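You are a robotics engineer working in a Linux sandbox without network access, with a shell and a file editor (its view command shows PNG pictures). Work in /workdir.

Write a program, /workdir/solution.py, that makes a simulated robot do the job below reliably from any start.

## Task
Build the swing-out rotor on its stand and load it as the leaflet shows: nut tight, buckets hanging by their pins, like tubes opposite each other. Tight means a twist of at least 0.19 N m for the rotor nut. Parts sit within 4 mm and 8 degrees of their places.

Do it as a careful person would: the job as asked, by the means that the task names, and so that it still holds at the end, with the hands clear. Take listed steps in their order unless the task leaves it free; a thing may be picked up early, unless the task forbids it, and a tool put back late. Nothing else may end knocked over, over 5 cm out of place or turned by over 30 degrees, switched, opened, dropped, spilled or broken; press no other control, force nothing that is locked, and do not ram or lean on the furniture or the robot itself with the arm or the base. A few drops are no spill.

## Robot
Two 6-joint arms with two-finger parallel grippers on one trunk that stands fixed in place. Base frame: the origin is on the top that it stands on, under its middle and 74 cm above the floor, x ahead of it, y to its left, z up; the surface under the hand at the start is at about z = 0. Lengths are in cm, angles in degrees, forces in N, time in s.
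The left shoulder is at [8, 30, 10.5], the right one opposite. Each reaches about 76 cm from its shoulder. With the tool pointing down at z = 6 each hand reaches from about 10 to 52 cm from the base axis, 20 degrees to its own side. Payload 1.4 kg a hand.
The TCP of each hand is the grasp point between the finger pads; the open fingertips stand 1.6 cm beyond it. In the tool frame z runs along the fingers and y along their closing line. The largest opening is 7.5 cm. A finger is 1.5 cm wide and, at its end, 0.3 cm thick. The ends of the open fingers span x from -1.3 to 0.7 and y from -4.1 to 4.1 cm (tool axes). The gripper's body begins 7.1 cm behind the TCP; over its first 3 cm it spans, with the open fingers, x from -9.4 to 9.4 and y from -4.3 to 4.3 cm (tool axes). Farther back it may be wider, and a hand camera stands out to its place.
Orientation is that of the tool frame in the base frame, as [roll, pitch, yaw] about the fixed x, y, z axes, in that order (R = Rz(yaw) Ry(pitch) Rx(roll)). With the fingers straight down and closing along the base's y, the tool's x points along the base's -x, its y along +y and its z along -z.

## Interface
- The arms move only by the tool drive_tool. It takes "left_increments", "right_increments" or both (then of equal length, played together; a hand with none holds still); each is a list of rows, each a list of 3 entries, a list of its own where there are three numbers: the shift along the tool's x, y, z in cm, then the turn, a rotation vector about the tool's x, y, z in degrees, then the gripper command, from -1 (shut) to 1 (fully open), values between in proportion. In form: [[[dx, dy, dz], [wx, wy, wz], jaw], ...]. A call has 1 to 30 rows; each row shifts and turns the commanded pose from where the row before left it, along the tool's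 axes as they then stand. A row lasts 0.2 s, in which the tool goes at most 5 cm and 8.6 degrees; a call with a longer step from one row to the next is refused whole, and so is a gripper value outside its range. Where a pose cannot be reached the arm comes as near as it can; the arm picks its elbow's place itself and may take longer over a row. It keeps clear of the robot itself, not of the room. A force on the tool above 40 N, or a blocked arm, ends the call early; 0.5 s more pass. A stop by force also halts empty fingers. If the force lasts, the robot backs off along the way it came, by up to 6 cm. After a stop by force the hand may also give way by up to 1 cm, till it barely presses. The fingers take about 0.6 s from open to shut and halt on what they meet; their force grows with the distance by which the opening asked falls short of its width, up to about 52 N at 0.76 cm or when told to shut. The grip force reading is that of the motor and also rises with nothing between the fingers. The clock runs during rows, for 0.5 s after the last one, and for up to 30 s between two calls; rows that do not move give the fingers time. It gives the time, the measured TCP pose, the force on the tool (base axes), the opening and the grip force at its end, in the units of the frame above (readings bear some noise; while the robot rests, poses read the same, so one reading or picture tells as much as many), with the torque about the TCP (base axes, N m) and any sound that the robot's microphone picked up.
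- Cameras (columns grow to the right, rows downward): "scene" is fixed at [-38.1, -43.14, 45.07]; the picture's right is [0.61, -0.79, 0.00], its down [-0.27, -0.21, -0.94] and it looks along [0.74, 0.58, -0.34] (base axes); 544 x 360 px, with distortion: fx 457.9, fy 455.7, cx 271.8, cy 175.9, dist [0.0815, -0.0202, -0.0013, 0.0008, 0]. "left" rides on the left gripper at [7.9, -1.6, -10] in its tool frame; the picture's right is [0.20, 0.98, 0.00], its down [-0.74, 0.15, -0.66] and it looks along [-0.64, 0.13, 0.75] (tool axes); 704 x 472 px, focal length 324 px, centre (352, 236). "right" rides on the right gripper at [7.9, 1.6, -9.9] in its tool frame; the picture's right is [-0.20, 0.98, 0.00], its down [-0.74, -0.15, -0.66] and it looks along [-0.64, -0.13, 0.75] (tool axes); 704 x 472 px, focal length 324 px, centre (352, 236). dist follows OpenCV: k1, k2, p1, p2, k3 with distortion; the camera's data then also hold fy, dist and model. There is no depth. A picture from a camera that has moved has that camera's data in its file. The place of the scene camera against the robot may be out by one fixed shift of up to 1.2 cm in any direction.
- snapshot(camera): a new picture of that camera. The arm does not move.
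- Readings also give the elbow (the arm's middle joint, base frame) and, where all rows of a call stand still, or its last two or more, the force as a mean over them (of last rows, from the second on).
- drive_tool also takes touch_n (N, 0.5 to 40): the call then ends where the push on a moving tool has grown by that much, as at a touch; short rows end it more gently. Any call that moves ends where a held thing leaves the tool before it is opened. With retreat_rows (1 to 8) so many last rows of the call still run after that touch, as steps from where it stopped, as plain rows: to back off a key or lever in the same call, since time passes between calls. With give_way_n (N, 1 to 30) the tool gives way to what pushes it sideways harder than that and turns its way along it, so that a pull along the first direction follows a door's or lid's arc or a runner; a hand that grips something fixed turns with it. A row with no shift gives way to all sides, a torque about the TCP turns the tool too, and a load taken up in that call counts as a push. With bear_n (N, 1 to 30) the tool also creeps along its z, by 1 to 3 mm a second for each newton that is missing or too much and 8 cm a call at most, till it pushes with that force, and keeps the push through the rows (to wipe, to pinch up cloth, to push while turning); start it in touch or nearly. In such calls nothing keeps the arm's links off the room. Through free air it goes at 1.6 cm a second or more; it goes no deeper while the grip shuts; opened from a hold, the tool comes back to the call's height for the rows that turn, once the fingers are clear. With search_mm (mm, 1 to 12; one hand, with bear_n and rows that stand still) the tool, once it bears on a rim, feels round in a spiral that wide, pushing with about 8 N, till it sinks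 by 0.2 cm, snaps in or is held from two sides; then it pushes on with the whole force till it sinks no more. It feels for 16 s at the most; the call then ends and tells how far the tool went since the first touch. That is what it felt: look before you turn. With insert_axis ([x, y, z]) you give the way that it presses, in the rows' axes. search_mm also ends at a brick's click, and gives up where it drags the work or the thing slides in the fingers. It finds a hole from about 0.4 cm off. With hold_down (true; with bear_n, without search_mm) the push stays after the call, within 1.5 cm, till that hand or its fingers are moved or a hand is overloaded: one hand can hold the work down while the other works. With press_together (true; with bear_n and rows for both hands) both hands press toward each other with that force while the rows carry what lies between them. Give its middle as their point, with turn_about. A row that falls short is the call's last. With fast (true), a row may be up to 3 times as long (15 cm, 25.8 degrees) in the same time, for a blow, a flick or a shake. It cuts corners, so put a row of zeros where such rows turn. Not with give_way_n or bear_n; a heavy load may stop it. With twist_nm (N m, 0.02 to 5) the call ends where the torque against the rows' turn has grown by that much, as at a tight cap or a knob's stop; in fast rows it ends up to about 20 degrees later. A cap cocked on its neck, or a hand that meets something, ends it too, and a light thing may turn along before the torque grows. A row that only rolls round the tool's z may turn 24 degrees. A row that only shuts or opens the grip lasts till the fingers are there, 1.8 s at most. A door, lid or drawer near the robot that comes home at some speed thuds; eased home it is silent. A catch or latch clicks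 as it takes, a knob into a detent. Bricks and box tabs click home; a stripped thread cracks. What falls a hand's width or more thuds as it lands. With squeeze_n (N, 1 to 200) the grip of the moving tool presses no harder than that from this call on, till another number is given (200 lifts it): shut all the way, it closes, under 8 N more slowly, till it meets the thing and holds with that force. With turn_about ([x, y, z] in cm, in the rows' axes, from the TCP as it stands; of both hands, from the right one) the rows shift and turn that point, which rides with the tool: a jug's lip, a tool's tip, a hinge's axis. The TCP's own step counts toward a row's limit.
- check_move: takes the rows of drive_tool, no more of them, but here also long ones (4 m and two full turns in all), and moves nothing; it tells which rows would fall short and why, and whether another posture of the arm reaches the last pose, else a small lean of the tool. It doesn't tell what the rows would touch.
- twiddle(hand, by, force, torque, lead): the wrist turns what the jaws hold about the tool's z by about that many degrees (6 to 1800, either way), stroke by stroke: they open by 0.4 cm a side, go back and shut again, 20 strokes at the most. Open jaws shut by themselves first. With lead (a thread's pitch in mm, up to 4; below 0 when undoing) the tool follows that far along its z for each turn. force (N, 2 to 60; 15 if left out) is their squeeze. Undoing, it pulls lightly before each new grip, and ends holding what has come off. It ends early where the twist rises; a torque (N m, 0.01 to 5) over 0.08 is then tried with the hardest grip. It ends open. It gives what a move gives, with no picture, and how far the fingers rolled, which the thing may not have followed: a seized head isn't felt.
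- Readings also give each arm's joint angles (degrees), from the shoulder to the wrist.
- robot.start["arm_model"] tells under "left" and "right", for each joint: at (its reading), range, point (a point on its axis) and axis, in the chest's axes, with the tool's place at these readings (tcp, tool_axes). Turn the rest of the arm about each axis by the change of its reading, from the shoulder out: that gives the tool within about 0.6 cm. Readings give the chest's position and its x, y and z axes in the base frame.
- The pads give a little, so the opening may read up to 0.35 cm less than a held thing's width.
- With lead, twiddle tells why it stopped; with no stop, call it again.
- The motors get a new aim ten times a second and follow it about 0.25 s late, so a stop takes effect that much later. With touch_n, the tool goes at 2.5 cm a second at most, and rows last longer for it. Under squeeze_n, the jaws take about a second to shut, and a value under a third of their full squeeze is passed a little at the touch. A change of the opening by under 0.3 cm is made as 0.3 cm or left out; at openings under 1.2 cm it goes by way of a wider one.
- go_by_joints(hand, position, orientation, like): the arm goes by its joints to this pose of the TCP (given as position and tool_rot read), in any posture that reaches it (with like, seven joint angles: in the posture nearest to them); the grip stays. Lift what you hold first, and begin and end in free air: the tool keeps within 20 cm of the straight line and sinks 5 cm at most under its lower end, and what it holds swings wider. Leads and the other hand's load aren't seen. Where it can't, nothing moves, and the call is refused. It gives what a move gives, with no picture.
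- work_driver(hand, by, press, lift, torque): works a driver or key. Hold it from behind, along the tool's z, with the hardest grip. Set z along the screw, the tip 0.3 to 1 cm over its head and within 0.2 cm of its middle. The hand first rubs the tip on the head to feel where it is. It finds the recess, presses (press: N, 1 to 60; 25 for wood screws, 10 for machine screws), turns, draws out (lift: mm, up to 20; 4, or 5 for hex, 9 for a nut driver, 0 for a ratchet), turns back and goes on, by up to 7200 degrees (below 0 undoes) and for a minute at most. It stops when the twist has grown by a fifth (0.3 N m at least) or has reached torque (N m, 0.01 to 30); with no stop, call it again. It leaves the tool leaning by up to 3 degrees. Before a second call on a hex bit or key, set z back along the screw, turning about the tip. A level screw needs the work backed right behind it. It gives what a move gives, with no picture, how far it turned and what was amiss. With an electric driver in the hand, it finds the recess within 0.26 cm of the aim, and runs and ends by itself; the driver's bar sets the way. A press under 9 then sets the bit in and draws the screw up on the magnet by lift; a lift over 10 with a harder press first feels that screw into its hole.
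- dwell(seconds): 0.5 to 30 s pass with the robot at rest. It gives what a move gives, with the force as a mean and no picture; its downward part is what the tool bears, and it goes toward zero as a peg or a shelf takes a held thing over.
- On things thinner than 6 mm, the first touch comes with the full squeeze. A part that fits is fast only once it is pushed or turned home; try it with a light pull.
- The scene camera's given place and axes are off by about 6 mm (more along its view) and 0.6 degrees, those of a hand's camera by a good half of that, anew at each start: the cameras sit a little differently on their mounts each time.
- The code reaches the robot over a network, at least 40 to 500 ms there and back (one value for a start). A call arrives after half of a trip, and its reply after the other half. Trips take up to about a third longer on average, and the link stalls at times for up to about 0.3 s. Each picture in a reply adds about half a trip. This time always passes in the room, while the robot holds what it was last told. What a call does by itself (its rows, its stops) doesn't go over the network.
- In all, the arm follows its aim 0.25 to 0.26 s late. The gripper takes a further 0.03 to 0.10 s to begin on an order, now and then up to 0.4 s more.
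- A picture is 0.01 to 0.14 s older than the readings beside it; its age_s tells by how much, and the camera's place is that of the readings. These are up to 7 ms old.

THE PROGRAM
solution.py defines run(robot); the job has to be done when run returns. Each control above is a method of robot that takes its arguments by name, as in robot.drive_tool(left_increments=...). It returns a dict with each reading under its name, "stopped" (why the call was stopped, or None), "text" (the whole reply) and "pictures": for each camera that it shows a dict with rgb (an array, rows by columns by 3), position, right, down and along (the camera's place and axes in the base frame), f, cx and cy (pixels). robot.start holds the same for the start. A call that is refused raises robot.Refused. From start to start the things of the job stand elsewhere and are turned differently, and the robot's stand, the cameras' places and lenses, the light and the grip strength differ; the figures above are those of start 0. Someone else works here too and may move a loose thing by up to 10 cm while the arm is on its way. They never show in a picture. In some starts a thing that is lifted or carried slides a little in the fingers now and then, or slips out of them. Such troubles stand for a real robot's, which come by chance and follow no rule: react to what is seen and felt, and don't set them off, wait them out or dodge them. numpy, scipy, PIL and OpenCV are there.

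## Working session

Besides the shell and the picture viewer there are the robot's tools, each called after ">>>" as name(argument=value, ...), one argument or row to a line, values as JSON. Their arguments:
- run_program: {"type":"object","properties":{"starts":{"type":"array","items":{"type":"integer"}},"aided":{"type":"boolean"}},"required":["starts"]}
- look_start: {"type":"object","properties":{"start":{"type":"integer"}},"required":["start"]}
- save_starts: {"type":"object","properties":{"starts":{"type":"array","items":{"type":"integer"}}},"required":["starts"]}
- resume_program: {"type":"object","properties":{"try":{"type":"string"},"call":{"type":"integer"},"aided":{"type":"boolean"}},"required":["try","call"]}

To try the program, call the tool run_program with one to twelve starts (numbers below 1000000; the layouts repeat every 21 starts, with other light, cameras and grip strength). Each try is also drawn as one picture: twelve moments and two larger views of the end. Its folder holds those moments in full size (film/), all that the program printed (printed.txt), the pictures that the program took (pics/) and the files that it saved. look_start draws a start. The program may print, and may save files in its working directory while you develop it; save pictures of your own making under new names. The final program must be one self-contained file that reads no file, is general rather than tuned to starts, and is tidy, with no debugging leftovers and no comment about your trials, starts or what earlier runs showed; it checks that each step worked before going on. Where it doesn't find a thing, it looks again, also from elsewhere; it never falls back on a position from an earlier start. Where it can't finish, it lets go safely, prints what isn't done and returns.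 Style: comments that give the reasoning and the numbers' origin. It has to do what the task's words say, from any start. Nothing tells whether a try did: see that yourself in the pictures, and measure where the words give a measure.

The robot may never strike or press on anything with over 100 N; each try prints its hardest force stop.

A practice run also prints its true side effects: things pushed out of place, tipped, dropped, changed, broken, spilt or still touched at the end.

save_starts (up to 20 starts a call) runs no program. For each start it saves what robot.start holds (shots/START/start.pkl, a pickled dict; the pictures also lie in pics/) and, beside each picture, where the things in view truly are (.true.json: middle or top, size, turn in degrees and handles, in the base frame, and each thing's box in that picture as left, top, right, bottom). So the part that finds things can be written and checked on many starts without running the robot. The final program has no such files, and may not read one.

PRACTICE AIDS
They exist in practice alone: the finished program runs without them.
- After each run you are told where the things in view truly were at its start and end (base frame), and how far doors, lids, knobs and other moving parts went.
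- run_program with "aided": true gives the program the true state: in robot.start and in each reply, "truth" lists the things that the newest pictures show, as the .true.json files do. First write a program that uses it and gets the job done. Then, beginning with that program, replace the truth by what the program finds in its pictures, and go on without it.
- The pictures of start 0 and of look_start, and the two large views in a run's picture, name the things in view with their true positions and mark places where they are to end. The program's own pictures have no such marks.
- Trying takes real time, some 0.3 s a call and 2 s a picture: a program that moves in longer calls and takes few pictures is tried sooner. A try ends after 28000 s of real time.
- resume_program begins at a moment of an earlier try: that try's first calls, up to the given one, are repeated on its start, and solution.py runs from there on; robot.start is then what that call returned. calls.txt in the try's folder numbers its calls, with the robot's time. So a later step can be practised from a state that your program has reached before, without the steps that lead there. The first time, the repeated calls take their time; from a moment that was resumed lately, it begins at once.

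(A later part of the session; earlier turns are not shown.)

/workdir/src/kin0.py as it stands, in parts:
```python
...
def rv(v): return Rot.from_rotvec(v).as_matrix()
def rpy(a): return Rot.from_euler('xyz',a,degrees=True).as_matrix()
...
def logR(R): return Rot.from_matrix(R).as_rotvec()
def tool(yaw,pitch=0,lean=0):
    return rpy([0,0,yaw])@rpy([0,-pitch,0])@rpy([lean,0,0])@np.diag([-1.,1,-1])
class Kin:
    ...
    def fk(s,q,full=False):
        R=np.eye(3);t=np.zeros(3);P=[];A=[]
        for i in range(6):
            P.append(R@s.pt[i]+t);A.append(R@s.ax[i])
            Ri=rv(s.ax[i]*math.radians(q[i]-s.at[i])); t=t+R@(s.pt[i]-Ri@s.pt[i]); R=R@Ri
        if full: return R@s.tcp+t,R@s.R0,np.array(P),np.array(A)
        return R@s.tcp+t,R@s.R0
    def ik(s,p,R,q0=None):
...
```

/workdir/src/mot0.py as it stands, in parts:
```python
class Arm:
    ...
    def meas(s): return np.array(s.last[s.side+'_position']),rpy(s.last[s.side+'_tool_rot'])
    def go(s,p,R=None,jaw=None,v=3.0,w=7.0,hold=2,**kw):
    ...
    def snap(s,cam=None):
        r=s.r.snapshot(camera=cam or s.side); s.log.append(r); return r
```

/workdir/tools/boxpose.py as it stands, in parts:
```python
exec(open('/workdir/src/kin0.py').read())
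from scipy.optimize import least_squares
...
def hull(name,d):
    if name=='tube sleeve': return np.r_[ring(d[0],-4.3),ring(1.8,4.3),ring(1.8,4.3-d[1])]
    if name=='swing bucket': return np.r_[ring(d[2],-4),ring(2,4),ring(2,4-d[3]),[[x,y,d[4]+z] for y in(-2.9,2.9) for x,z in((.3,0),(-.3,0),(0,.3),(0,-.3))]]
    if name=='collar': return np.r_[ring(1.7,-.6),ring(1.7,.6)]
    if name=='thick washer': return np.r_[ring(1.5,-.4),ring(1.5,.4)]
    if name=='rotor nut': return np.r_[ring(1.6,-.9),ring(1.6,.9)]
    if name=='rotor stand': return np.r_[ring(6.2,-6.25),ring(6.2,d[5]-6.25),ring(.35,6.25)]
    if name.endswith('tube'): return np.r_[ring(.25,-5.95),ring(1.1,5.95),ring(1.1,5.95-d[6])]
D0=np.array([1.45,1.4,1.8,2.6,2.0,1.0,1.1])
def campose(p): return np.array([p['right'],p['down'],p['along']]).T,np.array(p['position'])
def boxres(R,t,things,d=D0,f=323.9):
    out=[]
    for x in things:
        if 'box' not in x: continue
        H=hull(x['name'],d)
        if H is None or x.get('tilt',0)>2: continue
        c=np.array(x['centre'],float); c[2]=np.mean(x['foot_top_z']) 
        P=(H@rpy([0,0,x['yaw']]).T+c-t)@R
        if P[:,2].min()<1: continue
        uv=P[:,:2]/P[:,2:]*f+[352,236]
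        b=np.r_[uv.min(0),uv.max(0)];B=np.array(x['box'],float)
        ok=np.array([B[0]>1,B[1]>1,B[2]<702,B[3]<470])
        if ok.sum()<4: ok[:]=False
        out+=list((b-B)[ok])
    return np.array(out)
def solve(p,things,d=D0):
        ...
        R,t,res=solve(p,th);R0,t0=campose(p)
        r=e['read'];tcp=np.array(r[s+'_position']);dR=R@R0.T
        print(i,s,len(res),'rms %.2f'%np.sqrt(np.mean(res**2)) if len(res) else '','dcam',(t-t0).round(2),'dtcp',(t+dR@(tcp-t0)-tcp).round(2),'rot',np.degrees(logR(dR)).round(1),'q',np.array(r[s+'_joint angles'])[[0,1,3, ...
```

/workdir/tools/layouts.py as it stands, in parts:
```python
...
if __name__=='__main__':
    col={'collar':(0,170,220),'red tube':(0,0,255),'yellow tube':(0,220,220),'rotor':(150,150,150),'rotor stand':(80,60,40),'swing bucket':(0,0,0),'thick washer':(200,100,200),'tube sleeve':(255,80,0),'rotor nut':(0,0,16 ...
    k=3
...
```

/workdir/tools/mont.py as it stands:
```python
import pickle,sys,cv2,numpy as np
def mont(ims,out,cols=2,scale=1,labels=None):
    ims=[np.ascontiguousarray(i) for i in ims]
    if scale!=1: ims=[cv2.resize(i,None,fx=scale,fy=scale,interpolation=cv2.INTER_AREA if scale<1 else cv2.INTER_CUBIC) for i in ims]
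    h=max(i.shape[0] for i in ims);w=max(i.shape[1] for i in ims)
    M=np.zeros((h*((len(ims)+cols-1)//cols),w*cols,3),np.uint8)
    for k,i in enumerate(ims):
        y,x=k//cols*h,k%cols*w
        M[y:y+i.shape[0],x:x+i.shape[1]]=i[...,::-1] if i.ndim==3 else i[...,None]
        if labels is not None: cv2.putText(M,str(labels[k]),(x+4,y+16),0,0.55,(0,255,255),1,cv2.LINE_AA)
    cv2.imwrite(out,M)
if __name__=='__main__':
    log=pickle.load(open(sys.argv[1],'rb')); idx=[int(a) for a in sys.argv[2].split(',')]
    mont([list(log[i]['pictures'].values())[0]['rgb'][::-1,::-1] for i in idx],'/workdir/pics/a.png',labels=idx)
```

```bash
cd /workdir; cat > src/vis0.py <<'E'
import cv2
I3=np.eye(3)
def rz(deg):
    c,s=math.cos(math.radians(deg)),math.sin(math.radians(deg)); return np.array([[c,-s,0],[s,c,0],[0,0,1.]])
class Shape:
    def __init__(s): s.rings=[];s.walls=[];s.lines=[];s.cyls=[];s.boxes=[]
    def lathe(s,prof,R=I3,t=(0,0,0),rings=None):
        t=np.array(t,float)
        for i,(r,z) in enumerate(prof):
            if rings is None or i in rings: s.rings.append((r,z,R,t))
        for (r0,z0),(r1,z1) in zip(prof,prof[1:]):
            if z1-z0>0.3: s.walls.append((r0,z0,r1,z1,R,t))
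            if z1>z0: s.cyls.append((min(r0,r1),z0,z1,R,t))
        return s
    def ring(s,r,z): s.rings.append((r,z,I3,np.zeros(3))); return s
    def path(s,pts,R=I3):
        pts=np.array(pts,float)@R.T
        s.lines+=list(zip(pts,pts[1:])); return s
    def box(s,lo,hi,R=I3,edges=True):
        lo,hi=np.array(lo,float),np.array(hi,float)
        s.boxes.append((lo,hi,R))
        if edges:
            for z in (lo[2],hi[2]): s.path([(lo[0],lo[1],z),(hi[0],lo[1],z),(hi[0],hi[1],z),(lo[0],hi[1],z),(lo[0],lo[1],z)],R)
            for x in(lo[0],hi[0]):
                for y in(lo[1],hi[1]): s.path([(x,y,lo[2]),(x,y,hi[2])],R)
        return s
    def edges(s,eye,step,counts=None):
        P=[];T=[];C=[];it=iter(counts) if counts is not None else None
        def cnt(L,m):
            n=next(it) if it else max(m,int(L/step)); C.append(n); return n
        for r,z,R,t in s.rings:
            n=cnt(2*np.pi*r,12);a=np.arange(n)*2*np.pi/n;c,sn=np.cos(a),np.sin(a)
            P.append(np.c_[r*c,r*sn,0*a+z]@R.T+t);T.append(np.c_[-sn,c,0*a]@R.T)
        for r0,z0,r1,z1,R,t in s.walls:
            e=(eye-t)@R;k=(r1-r0)/(z1-z0);q=(r0+k*(e[2]-z0))/max(math.hypot(e[0],e[1]),1e-6)
            n=cnt(z1-z0,2)
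            if abs(q)>=1: q=0.999*np.sign(q)
            for sg in(1,-1):
                a=math.atan2(e[1],e[0])+sg*math.acos(q);u=np.array([math.cos(a),math.sin(a),0])
                A=R@(r0*u+[0,0,z0])+t;B=R@(r1*u+[0,0,z1])+t
                P.append(A+np.outer((np.arange(n)+.5)/n,B-A));T.append(np.tile((B-A)/np.linalg.norm(B-A),(n,1)))
        for A,B in s.lines:
            L=np.linalg.norm(B-A);n=cnt(L,1)
            P.append(A+np.outer((np.arange(n)+.5)/n,B-A));T.append(np.tile((B-A)/L,(n,1)))
        return np.vstack(P),np.vstack(T),C
    def hides(s,P,eye,m=-0.02):
        hid=np.zeros(len(P),bool);D=eye-P
        def slab(p,d,lo,hi):
            d=np.where(abs(d)<1e-9,1e-9,d);a,b=(lo-p)/d,(hi-p)/d
            return np.minimum(a,b),np.maximum(a,b)
        for r,z0,z1,R,t in s.cyls:
            p=(P-t)@R;d=D@R
            A=d[:,0]**2+d[:,1]**2+1e-12;B=p[:,0]*d[:,0]+p[:,1]*d[:,1];C=p[:,0]**2+p[:,1]**2-(r+m)**2
            q=B*B-A*C;sq=np.sqrt(np.maximum(q,0));a,b=slab(p[:,2],d[:,2],z0-m,z1+m)
            hid|=(q>0)&(np.maximum(np.maximum(a,(-B-sq)/A),0)<np.minimum(np.minimum(b,(-B+sq)/A),1))
        for lo,hi,R in s.boxes:
            a,b=slab(P@R,D@R,lo-m,hi+m)
            hid|=np.maximum(a.max(1),0)<np.minimum(b.min(1),1)
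        return hid
def project(P,R,t,f=323.9):
    c=(P-t)@R; return c[:,:2]/np.maximum(c[:,2:],0.1)*f+[351.5,235.5]
def prep(rgb): return cv2.GaussianBlur(np.sqrt(rgb.astype(np.float32)*255),(0,0),0.7)
def search(img,uv,n,k,floor=3.0):
    o=np.arange(-k-1,k+1.01,0.5,dtype=np.float32);tn=np.c_[-n[:,1],n[:,0]]
    prof=0
    for a in(-1.2,0,1.2):
        q=(uv[:,None]+a*tn[:,None]+o[None,:,None]*n[:,None]).astype(np.float32)
        prof=prof+cv2.remap(img,q[...,0],q[...,1],cv2.INTER_CUBIC,borderMode=cv2.BORDER_REPLICATE)/3
    g=np.sqrt(((prof[:,2:]-prof[:,:-2])**2).mean(2));o=o[1:-1]
    a,b,c=g[:,:-2],g[:,1:-1],g[:,2:];o=o[1:-1]
    peak=(b>=a)&(b>c)&(b>floor)
    off=o+0.25*(a-c)/np.minimum(a-2*b+c,-1e-6)
    sc=np.where(peak,np.sqrt(b)*np.exp(-0.5*(o/(0.6*k))**2),0)
    j=sc.argmax(1);i=np.arange(len(uv))
    return off[i,j],np.where(peak[i,j],b[i,j],0)
E
cat > tools/dims.py <<'E'
exec(open('/workdir/src/kin0.py').read());exec(open('/workdir/src/vis0.py').read())
import sys,json,os;sys.path.append('/workdir/tools')
from mont import mont
D=dict(sb=1.45,sf=1.4,so=1.05,bb=1.8,bh=2.6,bi=1.6,pz=6.2,pr=0.3,ci=1.15,wi=0.5,ni=0.45,st1=0.9,sr2=5.7,st2=1.4,cr=2.2,cz0=1.7,cz1=3.0,pr_=1.2,pz1=6.7,sq=0.7,sz=10.1,sr=0.4,
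 pl=3.3,pt=1.0,hr=1.8,hs=0.75,ai=2.15,ao=2.75,at=1.0,s0=5.9,s1=6.9,lt=1.5,ch=1.1,tr=0.83)
if os.path.exists('/workdir/tools/dims.json'): D.update(json.load(open('/workdir/tools/dims.json')))
def shapes(d):
    g=type('G',(),d);S={}
    S['tube sleeve']=Shape().lathe([(g.sb,0.2),(g.sb,8.6-g.sf),(1.8,8.6-g.sf),(1.8,8.6)],rings=(2,3)).ring(g.so,8.6)
    b=Shape().lathe([(g.bb,0.1),(g.bb,8-g.bh),(2,8-g.bh),(2,8)],rings=(0,2,3)).ring(g.bi,8)
    for sg in(1,-1): b.lathe([(g.pr,2.0),(g.pr,2.9)],R=rpy([90*sg,0,0]),t=(0,0,g.pz),rings=(1,))
    S['swing bucket']=b
    S['collar']=Shape().lathe([(1.7,0),(1.7,1.2)]).ring(g.ci,1.2)
    S['thick washer']=Shape().lathe([(1.5,0),(1.5,.8)]).ring(g.wi,.8)
    S['rotor nut']=Shape().lathe([(1.56,0),(1.56,1.8)]).ring(g.ni,1.8)
    S['rotor stand']=Shape().lathe([(6.2,0),(6.2,g.st1),(g.sr2,g.st2),(g.cr,g.cz0),(g.pr_,g.cz1),(g.pr_,g.pz1)],rings=(0,1,2,3,5)).box((-g.sq,-g.sq,g.pz1),(g.sq,g.sq,g.sz)).lathe([(g.sr,g.sz),(g.sr,12.4)],rings=())
    r=Shape().lathe([(g.hr,g.pt),(g.hr,2.6)],rings=(1,)).box((-g.pl,-g.pl,0),(g.pl,g.pl,g.pt),edges=False)
    for k in range(4):
        R=rz(90*k)
        r.path([(g.hs,-g.hs,2.6),(g.hs,g.hs,2.6)],R).path([(g.pl,-1.9,g.pt),(g.pl,1.9,g.pt)],R)
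        for lo,hi in((g.ai,g.ao),(-g.ao,-g.ai)):
            r.box((g.pl,lo,0),(g.s0,hi,g.at),R).box((g.s1,lo,0),(7.7,hi,g.lt),R)
    S['rotor']=r
    S['red tube']=S['yellow tube']=Shape().lathe([(1.08,11.9-g.ch),(1.08,11.9)]).lathe([(g.tr,6.6),(g.tr,11.9-g.ch)],rings=())
    return S
def fingermask(side,gap):
    m=np.zeros((472,704),np.uint8)
    if gap>7: pts=[(110,55),(160,20),(170,0),(595,0),(590,30),(635,135),(615,170),(487,265),(448,305),(436,300),(476,78),(365,70),(350,103),(295,103),(283,250),(268,274),(255,268),(150,140)]
    else: pts=[(110,55),(170,0),(595,0),(635,135),(448,305),(255,290),(150,140)]
    pts=np.array(pts)
    if side=='right': pts[:,0]=703-pts[:,0]
    cv2.fillPoly(m,[pts],1); return cv2.dilate(m,np.ones((9,9)))[::-1,::-1]>0
def campose(p): return Rot.from_matrix(np.array([p['right'],p['down'],p['along']]).T).as_matrix(),np.array(p['position'])
class Im:
    def __init__(s,e,things):
        s.side=e['cam'];p=e['pictures'][s.side];s.rgb=p['rgb'];s.img=prep(s.rgb);s.R0,s.t0=campose(p);s.R,s.t=s.R0.copy(),s.t0.copy();s.read=e['read']
        s.mask=fingermask(s.side,e['read'][s.side+'_finger_gap']);s.things=things
    def samples(s,S):
        s.sel=[];out=[]
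        objs=[(x['name'],rz(x['yaw']),np.array([*x['centre'][:2],x['foot_top_z'][0]])) for x in s.things if x['name'] in S]
        for i,(n,R,t) in enumerate(objs):
            dist=np.linalg.norm(t-s.t)
            if dist>45 or (t-s.t)@s.R[:,2]<2: continue
            P,T,C=S[n].edges((s.t-t)@R,dist/324*4);ok=~S[n].hides(P,(s.t-t)@R);P=P@R.T+t;T=T@R.T
            for j,(n2,R2,t2) in enumerate(objs):
                if j!=i: ok&=~S[n2].hides((P-t2)@R2,(s.t-t2)@R2,0.1)
            uv=project(P,s.R,s.t);ok&=(uv>3).all(1)&(uv<[700,468]).all(1)&((P-s.t)@s.R[:,2]>2)
            q=np.clip(uv.round().astype(int),0,[703,471]);ok&=~s.mask[q[:,1],q[:,0]]
            if ok.sum()<10: continue
            d=project(P+0.01*T,s.R,s.t)-uv;d/=np.linalg.norm(d,axis=1)[:,None]+1e-9
            s.sel.append((n,R,t,C,ok));out.append(np.c_[P,uv,-d[:,1],d[:,0]][ok])
        o=np.vstack(out);s.P,s.uv,s.n=o[:,:3],o[:,3:5],o[:,5:]
    def pts(s,S): return np.vstack([(S[n].edges((s.t-t)@R,1,C)[0]@R.T+t)[ok] for n,R,t,C,ok in s.sel])
    def jac(s):
        J=[]
        for k in range(6):
            x=np.zeros(6);x[k]=1e-3
            J.append(((project(s.P,rv(x[3:]/30)@s.R,s.t+x[:3])-s.uv)*s.n).sum(1)/1e-3)
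        return np.array(J).T
    def move(s,x): s.R=rv(x[3:]/30)@s.R;s.t=s.t+x[:3]
    def fit(s,S,ks=(14,14,10,10,7,5,4,3,3,2)):
        for k in ks:
            s.samples(S);off,g=search(s.img,s.uv,s.n,k,2.0);J=s.jac();x=np.zeros(6)
            for it in range(6):
                w=np.minimum(g/8,1)/(1+((off-J@x)/(0.25*k))**2)
                x=np.linalg.solve(J.T@(J*w[:,None])+0.3*np.eye(6),J.T@(w*off))
            s.move(x)
        s.q=np.mean((g>0)&(abs(off-J@x)<1));return s.q
    def coarse(s,S):
        gx,gy=[cv2.Sobel(cv2.GaussianBlur(s.img,(0,0),1.5),-1,a,1-a)/8 for a in(1,0)]
        G=np.minimum(np.sqrt((gx**2+gy**2).mean(2)),6);G=cv2.GaussianBlur(G,(0,0),2);G[s.mask]=G[~s.mask].mean()
        s.samples(S);tcp=np.array(s.read[s.side+'_position']);c=[]
        for a in np.arange(-7,7.1,1):
          for b in np.arange(-7,7.1,1):
            for cc in np.arange(-7,7.1,1):
                dR=rv(np.radians([a,b,cc]));R=dR@s.R0;t=tcp+dR@(s.t0-tcp)
                uv=project(s.P[::2],R,t);q=np.clip(uv.round().astype(int),0,[703,471]);c.append((G[q[:,1],q[:,0]].mean(),a,b,cc))
        c.sort(reverse=True);best=None
        for _,a,b,cc in c[:30:6]:
            dR=rv(np.radians([a,b,cc]));s.R=dR@s.R0;s.t=tcp+dR@(s.t0-tcp);q=s.fit(S)
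            if best is None or q>best[0]: best=(q,s.R,s.t)
        s.q,s.R,s.t=best
    def draw(s,S,sc=1):
        s.samples(S);im=cv2.resize(s.rgb,None,fx=sc,fy=sc,interpolation=cv2.INTER_CUBIC)
        for u in s.uv: cv2.circle(im,(int((u[0]+.5)*sc),int((u[1]+.5)*sc)),0 if sc<2 else 1,(255,0,255),-1)
        return im[::-1,::-1]
    def report(s,i):
        tcp=np.array(s.read[s.side+'_position']);dR=s.R@s.R0.T
        print(i,s.side,len(s.P),'q %.2f'%s.q,'dtcp',(s.t+dR@(tcp-s.t0)-tcp).round(2),'rot',np.degrees(logR(dR)).round(1),'q',np.array(s.read[s.side+'_joint angles'])[[0,1,3,4,5,6]].round())
def load(path,idx=None):
    log=pickle.load(open(path,'rb'));ims={}
    for i,e in enumerate(log):
        if idx is not None and i not in idx: continue
        th=list(e['truth'])
        for e2 in log[i::-1]+log[i:]:
            th+=[x for x in e2['truth'] if not any(y['name']==x['name'] and np.linalg.norm(np.subtract(x['centre'],y['centre']))<2 for y in th)]
        ims[i]=Im(e,th)
    return ims
if __name__=='__main__':
    ims=load('/workdir/runs/004_start9/log.pkl',range(25));S=shapes(D)
    for i,m in ims.items(): m.coarse(S);m.report(i)
    pickle.dump({i:(m.R,m.t) for i,m in ims.items()},open('/tmp/poses.pkl','wb'))
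    mont([ims[i].draw(S) for i in(1,4,10,17)],'/workdir/pics/a.png')
E
time python3 tools/dims.py
```

```text
0 left 890 q 0.57 dtcp [-0.08  0.01  0.15] rot [ 1.5 -0.6 -3.2] q [-9.  9. 90. 79. 90. -8.]
1 left 962 q 0.48 dtcp [-0.11 -0.04  0.37] rot [ 1.5  0.1 -3.3] q [ -9.  10. 105.  64.  90.  -9.]
2 left 951 q 0.46 dtcp [-0.29 -0.1   0.24] rot [ 1.1 -0.  -3.2] q [-14.  11. 106.  64.  90.  25.]
3 left 1089 q 0.46 dtcp [-0.44  0.06  0.21] rot [ 2.6 -0.3 -2. ] q [-13. -16. 131.  40.  85. -11.]
4 left 440 q 0.63 dtcp [-0.32  0.15  0.26] rot [ 2.2 -0.  -2.6] q [-2. 16. 87. 58. 89. -3.]
5 left 379 q 0.70 dtcp [-0.46  0.16  0.28] rot [ 2.3  0.1 -1.7] q [ -3.   0. 114.  26.  89.  -2.]
6 left 283 q 0.60 dtcp [-0.43 -0.11  0.2 ] rot [ 2.6  0.4 -1.2] q [-20.   9. 102.  34.  85.  -8.]
7 left 463 q 0.57 dtcp [0.09 0.1  0.32] rot [ 1.9 -0.  -2.7] q [20. 18. 74. 72. 90.  0.]
8 left 644 q 0.55 dtcp [-0.55 -0.19  0.03] rot [ 2.4 -1.4 -2.7] q [20. 19. 72. 76. 99. 39.]
9 left 361 q 0.59 dtcp [-0.11 -0.02  0.26] rot [ 2.9  0.3 -1.8] q [ 21.  -6. 111.  36.  91.   1.]
10 left 762 q 0.49 dtcp [-0.26  0.1   0.19] rot [ 2.2 -0.9 -1.5] q [ 21. -20. 132.  28.  91.   1.]
11 left 955 q 0.54 dtcp [0.25 0.09 0.14] rot [ 1.  -1.2 -2.9] q [ 31.  -6. 112.  74.  90.   1.]
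12 left 725 q 0.43 dtcp [0.11 0.02 0.15] rot [ 1.6 -1.5 -2.8] q [ 31.  -3. 127.  56.  90.   1.]
13 left 556 q 0.49 dtcp [0.12 0.06 0.16] rot [ 1.3 -1.8 -2.8] q [ 31.  -3. 127.  56.  90.   1.]
14 left 555 q 0.48 dtcp [0.12 0.06 0.16] rot [ 1.3 -1.8 -2.8] q [ 31.  -3. 127.  56.  90.   1.]
15 left 604 q 0.62 dtcp [ 0.33 -0.07  0.12] rot [ 0.5 -1.3 -2.7] q [45. 25. 68. 87. 90.  5.]
16 left 474 q 0.59 dtcp [ 0.1  -0.05  0.2 ] rot [ 1.1 -1.8 -2.6] q [46. 23. 88. 64. 93.  6.]
17 left 559 q 0.66 dtcp [ 0.41 -0.06  0.14] rot [ 0.2 -1.6 -2.9] q [ 64.  -4. 110.  75.  90.   5.]
18 right 380 q 0.78 dtcp [-0.4  -0.15  0.18] rot [-1.2 -1.7 -3.2] q [44.  9. 89. 82. 90.  5.]
19 right 235 q 0.85 dtcp [-0.39 -0.36  0.3 ] rot [-0.8 -1.1 -2.9] q [ 45.  12. 110.  58.  90.   6.]
20 right 546 q 0.61 dtcp [-0.42  0.2   0.12] rot [-1.1  0.  -2.9] q [38. 31. 53. 82. 94. 16.]
21 right 372 q 0.73 dtcp [-0.35  0.04  0.06] rot [ 0.4 -0.2 -2.7] q [ 43.  14.  85.  55. 113.  37.]
22 right 398 q 0.68 dtcp [-0.22 -0.05  0.05] rot [ 0.2 -0.1 -2.8] q [ 51.   4. 104.  49. 116.  45.]
23 right 179 q 0.83 dtcp [-0.62  0.21  0.26] rot [-0.2 -1.1 -3.8] q [17. 10. 93. 57. 96. 16.]
24 right 214 q 0.78 dtcp [-0.77  0.12  0.07] rot [ 1.1 -0.4 -4.8] q [ 21. -10. 123.  30. 103.  16.]
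real	0m42.081s
user	0m41.589s
sys	0m0.325s
```

View /workdir/pics/a.png

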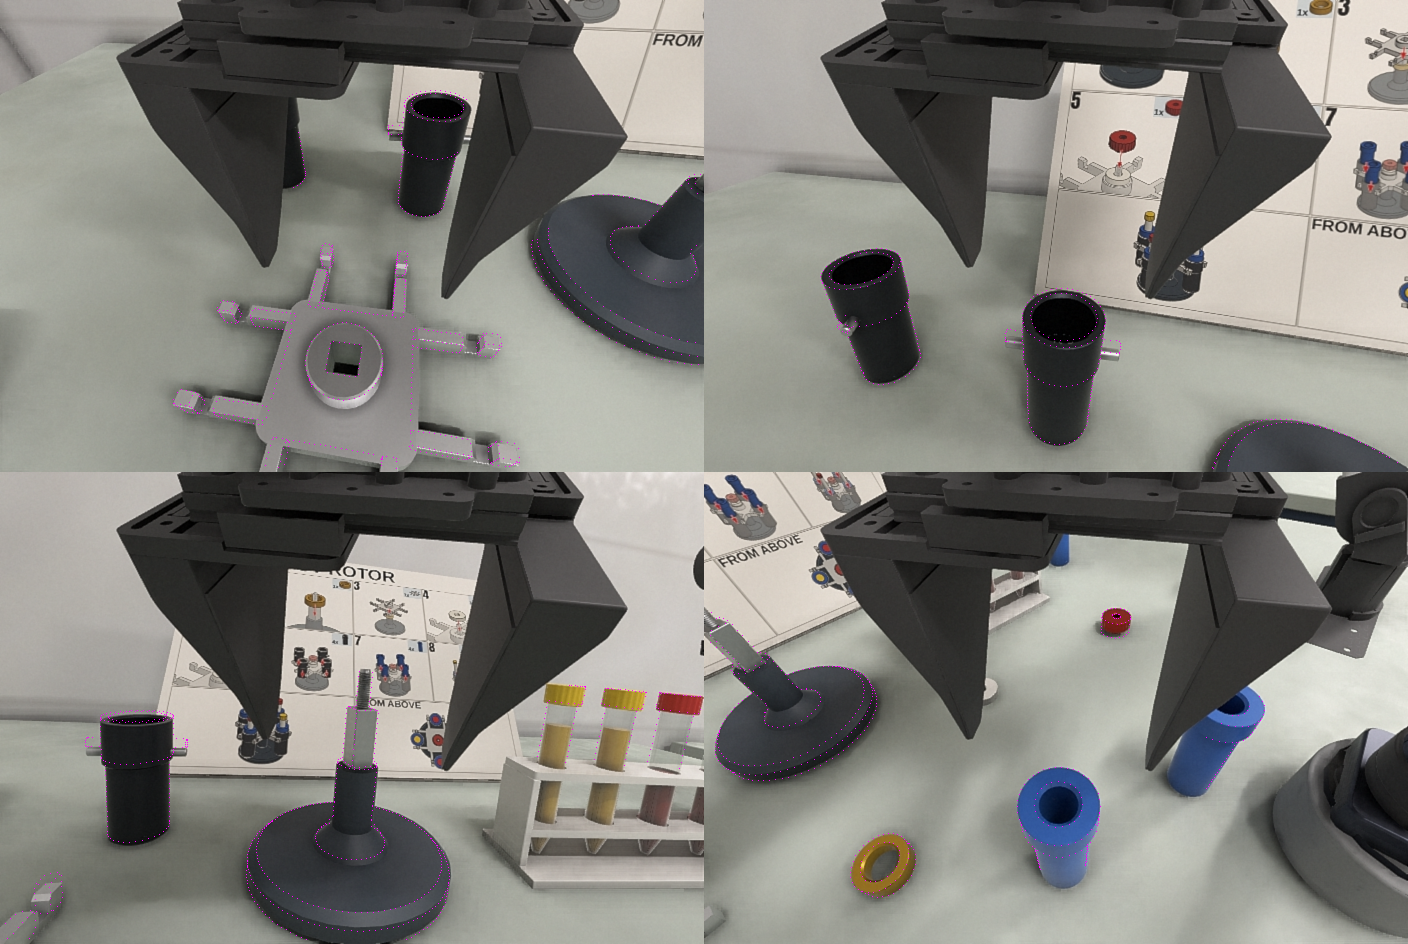

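```bash
cd /workdir; cat > /tmp/t.py <<'E'
import sys;sys.path.append('/workdir/tools')
from dims import *
ims=load('/workdir/runs/004_start9/log.pkl',range(25));po=pickle.load(open('/tmp/poses.pkl','rb'))
for i,m in ims.items(): m.R,m.t=po[i]
D.update(pz=6.0,st1=1.1,st2=1.6,sr2=5.6,cz0=1.9,cz1=3.2)
keys=list(D)
for k in (7,6,5,4,3,3,2,2,2):
    S=shapes(D);Sd=[shapes({**D,q:D[q]+1e-3}) for q in keys]
    H=np.eye(len(keys))*3;b=np.zeros(len(keys));st=[]
    for m in ims.values():
        m.samples(S);off,g=search(m.img,m.uv,m.n,k,1.5);J=m.jac()
        Jd=np.array([((project(m.pts(s),m.R,m.t)-m.uv)*m.n).sum(1)/1e-3 for s in Sd]).T
        w=np.minimum(g/6,1)/(1+(off/(0.45*k))**2)
        A=np.linalg.inv(J.T@(J*w[:,None])+np.eye(6));B=J.T@(Jd*w[:,None])
        H+=Jd.T@(Jd*w[:,None])-B.T@A@B;b+=Jd.T@(w*off)-B.T@A@(J.T@(w*off));st.append((m,A,B,J.T@(w*off),np.mean((g>0)&(abs(off)<1))))
    dx=np.linalg.solve(H,b)
    for m,A,B,c,q in st: m.move(A@(c-B@dx));m.q=q
    for q,x in zip(keys,dx): D[q]+=x
    print(k,np.mean([s[-1] for s in st]))
print({q:round(float(v),2) for q,v in D.items()})
json.dump(D,open('/workdir/tools/dims.json','w'))
pickle.dump({i:(m.R,m.t) for i,m in ims.items()},open('/tmp/poses.pkl','wb'))
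S=shapes(D)
c=lambda i,x0,y0,w,h,sc:ims[i].draw(S,sc)[y0*sc:(y0+h)*sc,x0*sc:(x0+w)*sc]
mont([c(3,300,260,250,210,3),c(1,300,240,250,210,3),c(9,220,270,250,200,3),c(5,250,270,250,200,3)],'/workdir/pics/a.png')
E
time python3 /tmp/t.py
```

```text
Traceback (most recent call last):
  File "/tmp/t.py", line 12, in <module>
    Jd=np.array([((project(m.pts(s),m.R,m.t)-m.uv)*m.n).sum(1)/1e-3 for s in Sd]).T
                           ~~~~~^^^
  File "/workdir/tools/dims.py", line 53, in pts
    def pts(s,S): return np.vstack([(S[n].edges((s.t-t)@R,1,C)[0]@R.T+t)[ok] for n,R,t,C,ok in s.sel])
                                     ~~~~~~~~~~^^^^^^^^^^^^^^^
  File "<string>", line 43, in edges
  File "<string>", line 30, in cnt
StopIteration

real	0m0.814s
user	0m0.794s
sys	0m0.159s
```

View /workdir/pics/a.png

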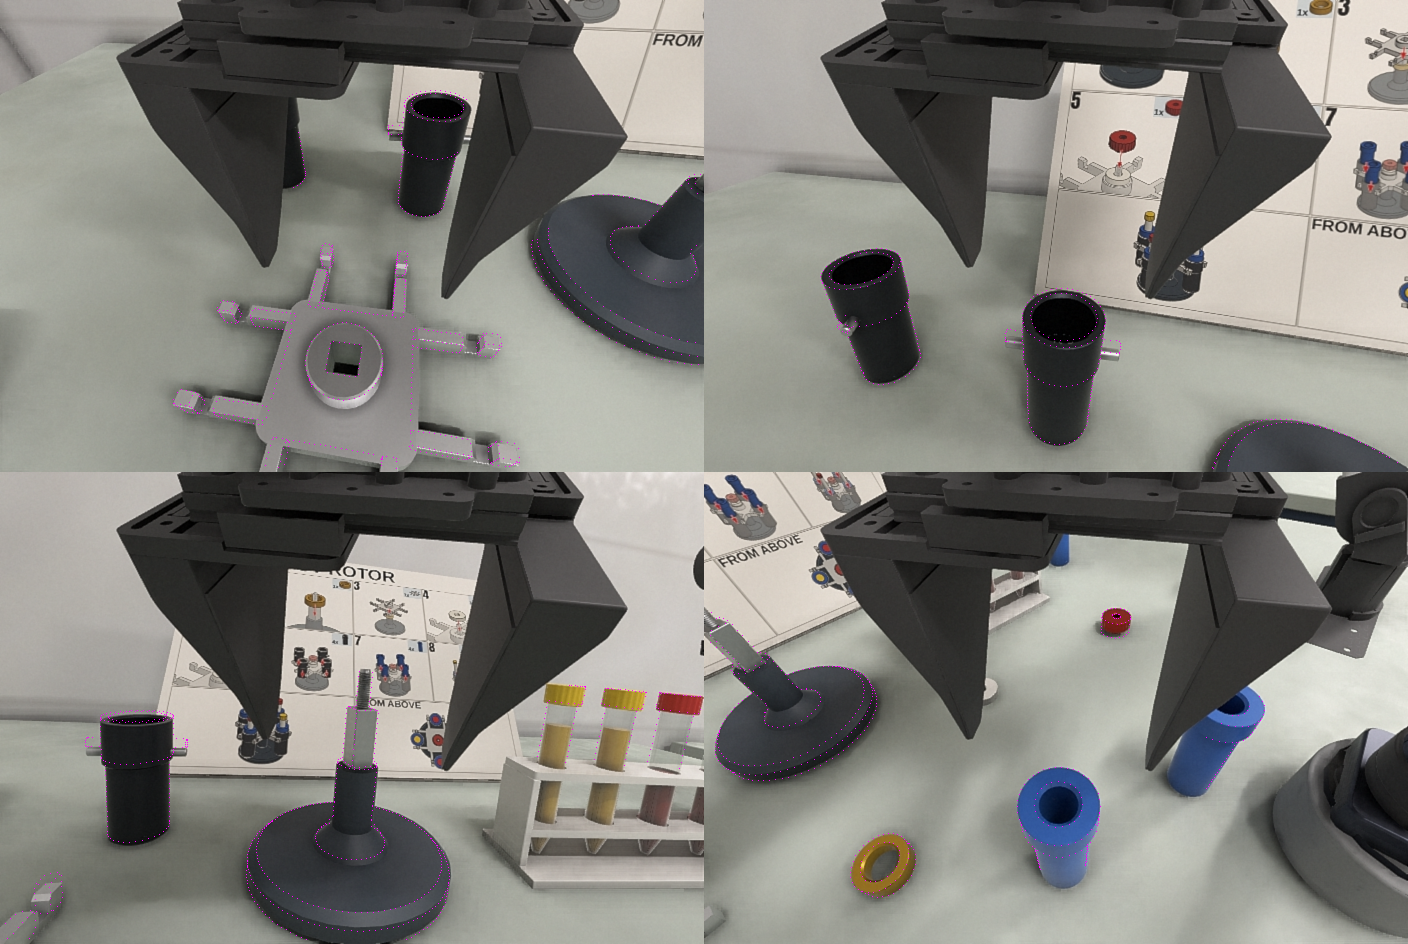

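```bash
cd /workdir; sed -i 's/if z1-z0>0.3: s.walls/if z1-z0>0.05 and z1-z0>0.3*abs(r1-r0): s.walls/' src/vis0.py; time python3 /tmp/t.py
```

```text
7 0.5168752813416293
6 0.6703792079492401
5 0.7219937691195759
4 0.7550355612214643
3 0.789432945363203
3 0.8027880226425826
2 0.8183836668602074
2 0.8206217949080721
2 0.8217272077977469
{'sb': 1.46, 'sf': 1.35, 'so': 0.86, 'bb': 1.75, 'bh': 2.69, 'bi': 1.63, 'pz': 5.8, 'pr': 0.29, 'ci': 1.12, 'wi': 0.42, 'ni': 0.39, 'st1': 1.21, 'sr2': 5.8, 'st2': 1.63, 'cr': 2.41, 'cz0': 1.64, 'cz1': 2.89, 'pr_': 1.28, 'pz1': 6.65, 'sq': 0.67, 'sz': 10.25, 'sr': 0.37, 'pl': 3.61, 'pt': 1.18, 'hr': 1.72, 'hs': 0.73, 'ai': 2.1, 'ao': 2.81, 'at': 1.16, 's0': 5.9, 's1': 6.83, 'lt': 1.16, 'ch': 1.21, 'tr': 0.74}
real	0m24.861s
user	0m28.894s
sys	0m0.180s
```

View /workdir/pics/a.png

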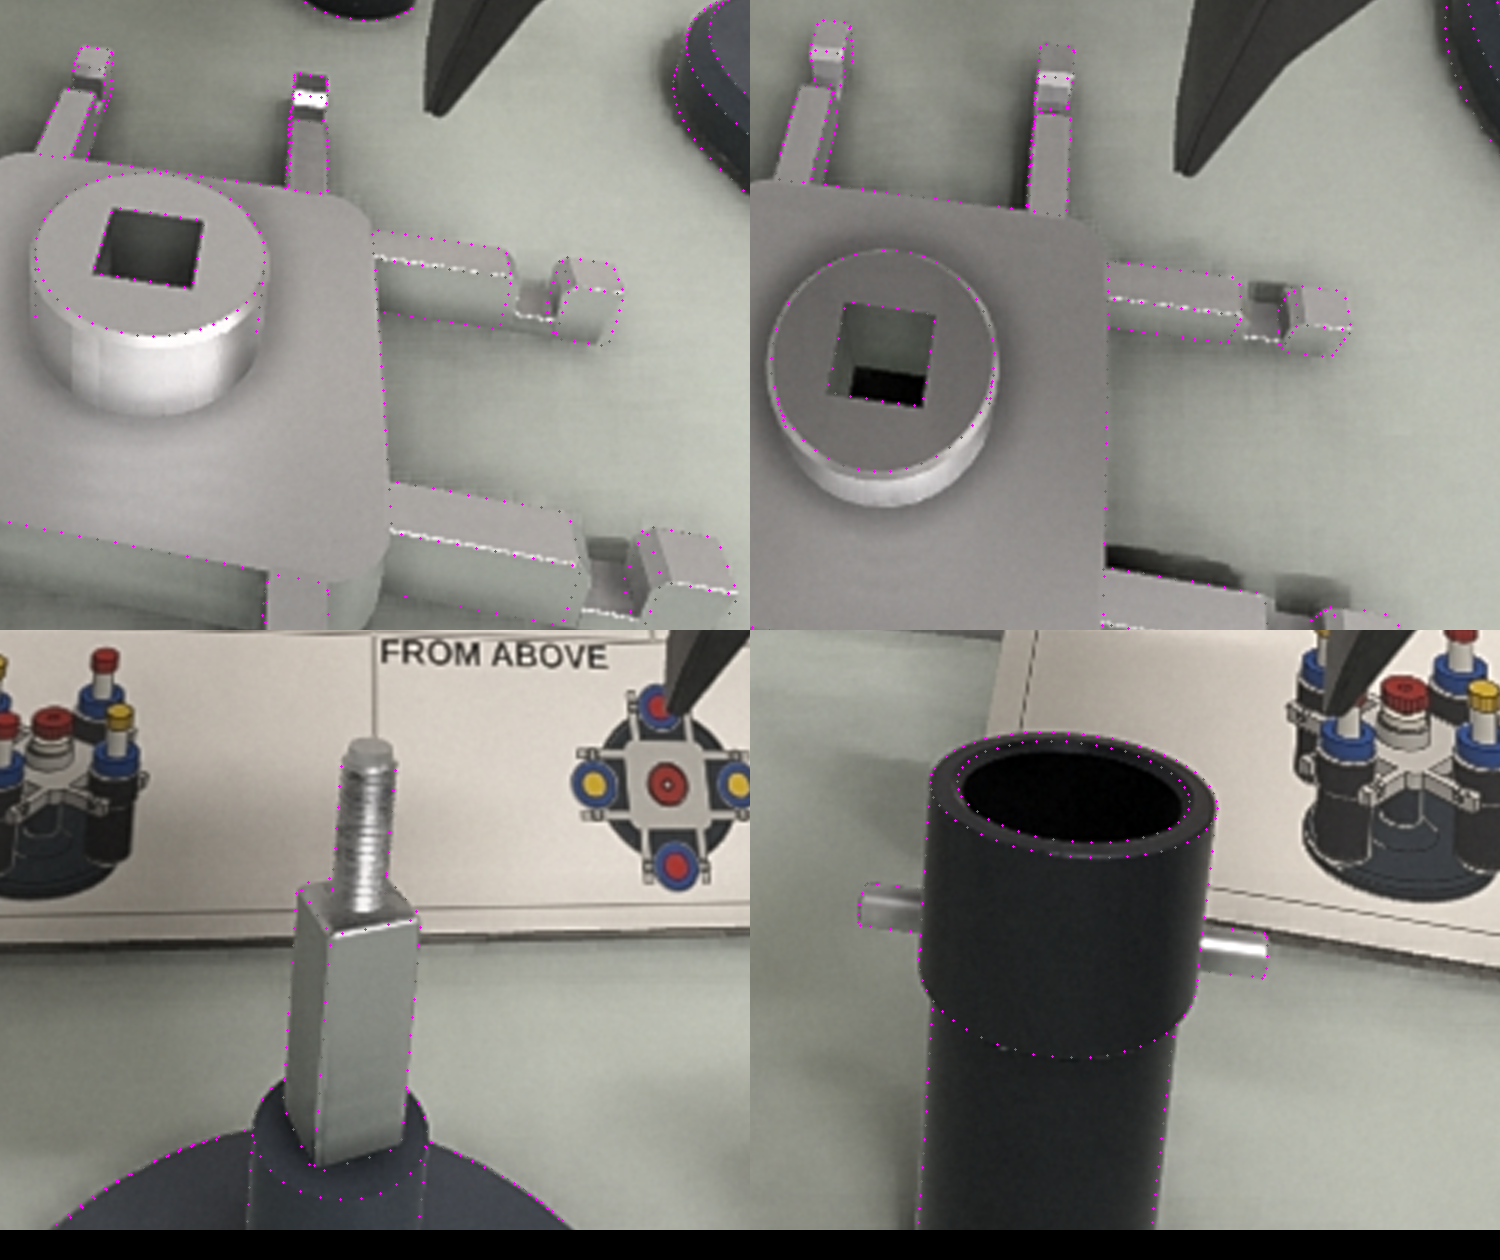

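```bash
cd /workdir; cat > /tmp/t2.py <<'E'
import sys;sys.path.append('/workdir/tools')
from dims import *
from scipy.optimize import least_squares
ims=load('/workdir/runs/004_start9/log.pkl',range(25));po=pickle.load(open('/tmp/poses.pkl','rb'))
st=pickle.load(open('/workdir/shots/9/start.pkl','rb'))
np.set_printoptions(suppress=True,linewidth=200)
for side,idx in(('left',range(18)),('right',range(18,23))):
  k=Kin(st,side)
  for mode in (0,1):
    def res(x):
        out=[]
        for i in idx:
            m=ims[i];R,t=po[i];q=np.array(m.read[side+'_joint angles'])[[0,1,3,4,5,6]]
            p0,R0,P,A=k.fk(q,True)
            com=[(P[1]+P[2])/2,(P[2]+P[3])/2,P[4],p0-R0[:,2]*12-R0[:,0]*4];ms=[1.5,1,.8,.7]
            tau=np.array([sum(mm*np.cross(c-P[j],[0,0,-.0981])@A[j] for n,(mm,c) in enumerate(zip(ms,com)) if n+1>=min(j,4)) for j in range(6)])
            p1,R1=k.fk(q+x[:6]+mode*x[12:18]*tau)
            dR=R1@R0.T;Rc=dR@m.R0;tc=p1+dR@(m.t0-p0)
            Rc=Rc@rv(np.radians(x[6:9]));tc=tc+Rc@x[9:12]
            loc=m.R0.T@(p0-m.t0)
            out.append(np.r_[(t+R@loc)-(tc+Rc@loc),np.degrees(logR(R@Rc.T))])
        return np.array(out)
    s=least_squares(lambda x:np.r_[(res(x)/[.05,.05,.05,.15,.15,.15]).ravel(),x[:6]/3,x[6:9]/.4,x[9:12]/.3,x[12:]/1],np.zeros(18),loss='soft_l1')
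    print(side,mode,s.x.round(2));r=res(s.x);print('rms',np.sqrt((r**2).mean(0)).round(2))
  print(r.round(2))
E
python3 /tmp/t2.py
```

```text
left 0 [ 0.46 -0.22  1.   -1.03  1.04 -2.34 -0.44  0.17  0.33 -0.17  0.33 -0.4   0.    0.    0.    0.    0.    0.  ]
rms [0.14 0.1  0.04 0.28 0.33 0.11]
left 1 [ 0.45 -0.84  0.51 -1.09  0.98 -2.33 -0.25  0.24  0.44 -0.18  0.2  -0.28  0.    0.05  0.05  0.55 -0.08 -0.01]
rms [0.14 0.1  0.03 0.33 0.23 0.12]
[[-0.21 -0.04  0.04 -0.5  -0.18 -0.17]
 [-0.21 -0.09  0.01 -0.55 -0.05 -0.18]
 [-0.29 -0.21 -0.01 -0.44  0.07 -0.22]
 [-0.14  0.02 -0.04 -0.37 -0.04 -0.05]
 [-0.1   0.16  0.02 -0.38  0.18  0.04]
 [-0.03  0.14  0.04 -0.4   0.05 -0.1 ]
 [-0.05  0.01 -0.06 -0.35 -0.01 -0.02]
 [ 0.03  0.01  0.02  0.12  0.13  0.11]
 [-0.18 -0.02  0.01 -0.1  -0.07  0.01]
 [ 0.11 -0.18  0.    0.18 -0.07 -0.1 ]
 [ 0.05 -0.16  0.01  0.03 -0.28 -0.06]
 [ 0.04 -0.06  0.01  0.12 -0.02  0.14]
 [-0.   -0.05  0.03  0.13 -0.09  0.05]
 [ 0.01 -0.05 -0.03  0.37 -0.11  0.09]
 [ 0.01 -0.05 -0.02  0.34 -0.1   0.11]
 [ 0.17 -0.02 -0.08  0.18 -0.08  0.05]
 [ 0.12  0.07  0.03 -0.05 -0.8  -0.22]
 [ 0.2  -0.1  -0.06  0.46 -0.28  0.04]]
right 0 [ 0.25 -0.09  0.43  0.28  1.24  3.13 -0.48 -0.13 -0.13  0.14 -0.01 -0.37  0.    0.    0.    0.    0.    0.  ]
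rms [0.06 0.11 0.08 0.16 0.3  0.17]
right 1 [ 0.35 -0.06 -1.11  0.31  1.5   3.23 -0.27 -0.01 -0.03  0.15 -0.05 -0.33 -0.   -0.02  0.27  0.14 -0.17  0.  ]
rms [0.05 0.12 0.06 0.16 0.29 0.17]
[[ 0.04  0.   -0.01 -0.01 -0.49 -0.3 ]
 [-0.   -0.23  0.12  0.32  0.22 -0.01]
 [-0.09  0.14  0.   -0.15 -0.04  0.21]
 [ 0.06  0.02  0.02  0.02  0.34  0.05]
 [ 0.   -0.02 -0.06 -0.04 -0.09 -0.07]]
```

```bash
cd /workdir; cat > /tmp/main.py <<'E'
def run(robot):
    log=[];rec=[]
    L=Arm(robot,'left',log)
    L.go([36,29.5,16],tool(0,10));L.go([36,19,19],tool(-20,20));L.go([37,18.5,17],tool(-20,20))
    q0=L.k.ik(L.p,L.R)
    import io,contextlib
    def step(dq,pic=False,**kw):
        p,R=L.k.fk(q0+dq)
        with contextlib.redirect_stdout(io.StringIO()): r=L.go(p,R,**kw)
        mp,mR=L.meas();q=L.k.ik(mp,mR,q0);qr=np.array(r['left_joint angles'])[[0,1,3,4,5,6]]
        rec.append((dq,q-q0,qr-q0))
        print(np.round(dq,2),(qr-q0-dq).round(1),(mp-p).round(2),r['left_contact_force'])
        if pic:
            s=L.snap();s['read']={k:v for k,v in r.items() if k!='pictures'};s['cam']='left'
    sg=np.array([1,-1,1,-1,1,1.])
    seq=[0,.4,.8,1.2,1.6,2.0,2.4,2.0,1.6,1.2,.8,.4,0,-.4,-.8,-1.2,-1.6,-1.2,-.8,-.4,0,.4]
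    for i,a in enumerate(seq): step(a*sg,pic=i%2==0,hold=0)
    rng=np.random.default_rng(0)
    for i in range(24): step(rng.uniform(-2,2,6),pic=i%2==0,hold=0)
    pickle.dump(log,open('log.pkl','wb'));pickle.dump(rec,open('rec.pkl','wb'))
E
cat src/kin0.py src/mot0.py /tmp/main.py > solution.py
```

```text
(no output)
```

>>> run_program(
  starts=[9],
  aided=true,
)

```text
start 9: the program ran to its end; ended at 50 s after 72 calls; force stops 0; side effects: none; picture: runs/005_start9/film.png
truly, at the start (base frame, cm): rotor stand middle [39.9, 17.5, 6.3], turned -77.0 degrees; collar middle [22.6, 19.7, 0.6], turned 104.0 degrees; rotor middle [30.5, 35.0, 1.3], turned -90.0 degrees; thick washer middle [29.3, 5.5, 0.4], turned -5.0 degrees; tube sleeve middle [10.4, 2.3, 4.3], turned 121.0 degrees; yellow tube middle [39.3, 4.0, 6.6], turned -96.0 degrees; swing bucket middle [25.2, 53.6, 4.0], turned -63.0 degrees; red tube middle [37.9, -9.1, 6.6], turned -96.0 degrees; swing bucket middle [46.6, 43.1, 4.0], turned -81.0 degrees; tube sleeve middle [14.0, 12.6, 4.3], turned 169.0 degrees; yellow tube middle [38.8, -0.3, 6.6], turned -96.0 degrees; swing bucket middle [44.8, 31.3, 4.0], turned 2.0 degrees; tube sleeve middle [40.5, -20.3, 4.3], turned 80.0 degrees; red tube middle [38.4, -4.7, 6.6], turned -96.0 degrees; rotor nut middle [24.7, -10.6, 0.9], turned -55.0 degrees; leaflet middle [63.6, 13.4, 13.3], turned -93.0 degrees
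truly, at the end (base frame, cm): rotor stand middle [39.9, 17.5, 6.3], turned -77.0 degrees; collar middle [22.6, 19.7, 0.6], turned 104.0 degrees; rotor middle [30.5, 35.0, 1.3], turned -90.0 degrees; thick washer middle [29.3, 5.5, 0.4], turned -5.0 degrees; tube sleeve middle [10.4, 2.3, 4.3], turned 121.0 degrees; yellow tube middle [39.3, 4.0, 6.6], turned -96.0 degrees; swing bucket middle [25.2, 53.6, 4.0], turned -63.0 degrees; red tube middle [37.9, -9.1, 6.6], turned -96.0 degrees; swing bucket middle [46.6, 43.1, 4.0], turned -81.0 degrees; tube sleeve middle [14.0, 12.6, 4.3], turned 169.0 degrees; yellow tube middle [38.8, -0.3, 6.6], turned -96.0 degrees; swing bucket middle [44.8, 31.3, 4.0], turned 2.0 degrees; tube sleeve middle [40.5, -20.3, 4.3], turned 80.0 degrees; red tube middle [38.4, -4.7, 6.6], turned -96.0 degrees; rotor nut middle [24.7, -10.6, 0.9], turned -55.0 degrees; tube holder middle [38.6, -2.5, 3.5], turned -96.0 degrees
.29 -0.84] [-3.1, 0.7, -3.5]
[ 0.43  0.92  0.17  1.74  1.26 -1.99] [-0.1 -0.6 -0.2 -0.4 -0.2  0.2] [ 0.16 -0.06  0.46] [-1.8, 0.4, 0.2]
[ 1.43 -1.87  0.92 -1.3   1.45  0.17] [-0.6  0.7 -0.2  0.4 -0.4 -0.6] [ 0.07  0.29 -0.28] [5.1, -0.8, 3.6]
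[-0.8  -0.31 -1.89 -1.5   0.68  0.59] [ 0.  -0.7  0.7  0.5  0.3 -0.7] [-0.46  0.29 -0.02] [-1.2, -0.2, -2.2]
[ 0.46 -0.47  1.99  1.92  0.74  0.6 ] [-0.5 -0.4 -0.1 -0.6  0.1 -0.5] [0.36 0.29 0.3 ] [1.9, -0.4, 1.8]
[ 0.75 -0.44 -1.46  0.89  0.1  -0.76] [-0.2 -0.5  1.1  0.2  0.3  0.5] [-0.45  0.33 -0.37] [-2.5, 1.0, -2.7]
[-0.06  1.56  1.74 -0.57  0.29 -0.71] [ 0.2 -0.8 -0.1  0.4  0.1  0.3] [-0.21 -0.03  0.41] [1.0, -1.6, 2.5]
[ 0.38 -0.65 -0.43  1.56 -1.09  0.49] [-0.1  0.6  1.  -0.1  0.5 -0.1] [-0.13  0.29 -0.81] [2.3, -1.1, 0.5]
[-1.66  1.33  1.15 -1.04  1.51 -1.77] [ 0.4 -1.2  0.1  0.2 -0.3  0.4] [-0.32 -0.23  0.58] [-0.6, -1.6, 2.6]
[-0.66 -1.4  -0.2   1.19 -1.08 -1.79] [-0.   0.7  1.2 -0.6  0.6  0.4] [-0.05  0.17 -0.93] [-0.6, -0.5, -3.9]
[-0.38 -1.21 -1.64  0.32 -0.81  0.69] [-0.1  0.5  0.5  0.3  0.3 -0.2] [-0.17  0.21 -0.55] [1.5, 0.1, -0.2]
[-1.2   1.77 -0.54 -1.58  0.52  1.71] [ 0.4 -0.7 -0.1  0.3 -0.1 -0.4] [-0.24 -0.23  0.36] [-0.9, 0.0, -1.2]
[-0.24  1.82 -0.   -0.3   0.48  1.98] [-0.1 -0.4 -0.5 -0.3 -0.  -0. ] [ 0.28 -0.05  0.5 ] [0.1, 0.5, 1.0]
[ 1.8  -0.16  1.03 -0.01  0.12  1.14] [-0.2  0.7 -0.3 -0.5  0.3  0.4] [ 0.39  0.   -0.22] [4.7, -0.4, 2.8]
[-0.34  0.94  0.84  1.73 -1.54  0.92] [ 0.3 -0.2 -0.1 -0.5  0.2  0.4] [ 0.16 -0.18  0.24] [-0.4, -0.8, 0.1]
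[ 1.71  1.87 -1.94  1.45  1.92  1.83] [-0.1 -0.5  0.8 -0.1 -0.1 -0.1] [-0.26  0.14 -0.16] [-1.1, 2.1, -1.0]
[-1.4   1.89  1.56  1.29 -0.08 -1.07] [ 0.7 -0.4 -0.6  0.   0.7  0.6] [ 0.04 -0.3   0.48] [-0.8, -0.3, 0.0]
[ 1.21  1.69 -0.94  0.16 -0.23  1.72] [ 0.  -0.2  0.9  0.5  0.5 -0.2] [-0.47  0.36 -0.36] [-3.4, 2.6, -2.3]
[-1.84  0.93  0.46 -1.89  0.88 -1.94] [ 0.7  0.5 -0.4  0.5 -0.2  0.6] [-0.17 -0.47 -0.11] [-0.4, -0.6, -1.3]
[ 1.03  0.05  1.72 -1.74  1.37 -1.73] [-0.2  0.9 -0.6  0.4 -0.3  0.4] [ 0.14 -0.09 -0.19] [4.1, -1.3, 1.6]
[-0.62 -0.28  1.86  0.25 -0.96 -1.03] [ 0.4  0.3 -0.1 -0.5  0.2 -0.2] [ 0.26 -0.23 -0.05] [3.6, -1.9, 2.2]
[ 1.55 -1.1  -1.5  -0.85  0.34  0.22] [-0.1  0.6  0.6  0.4 -0.1 -0.3] [-0.23  0.2  -0.67] [2.9, -0.5, 0.4]
[ 1.24  0.24 -0.85 -0.35  1.27  0.51] [-0.  -0.6 -0.1 -0.  -0.3 -0.6] [-0.08 -0.07  0.41] [-3.2, 0.8, -2.0]
[ 1.84 -0.52  0.21  0.38  1.39 -1.42] [-0.4  0.  -0.2 -0.4 -0.2  0.4] [ 0.27 -0.01  0.13] [3.2, -0.1, 2.5]
```

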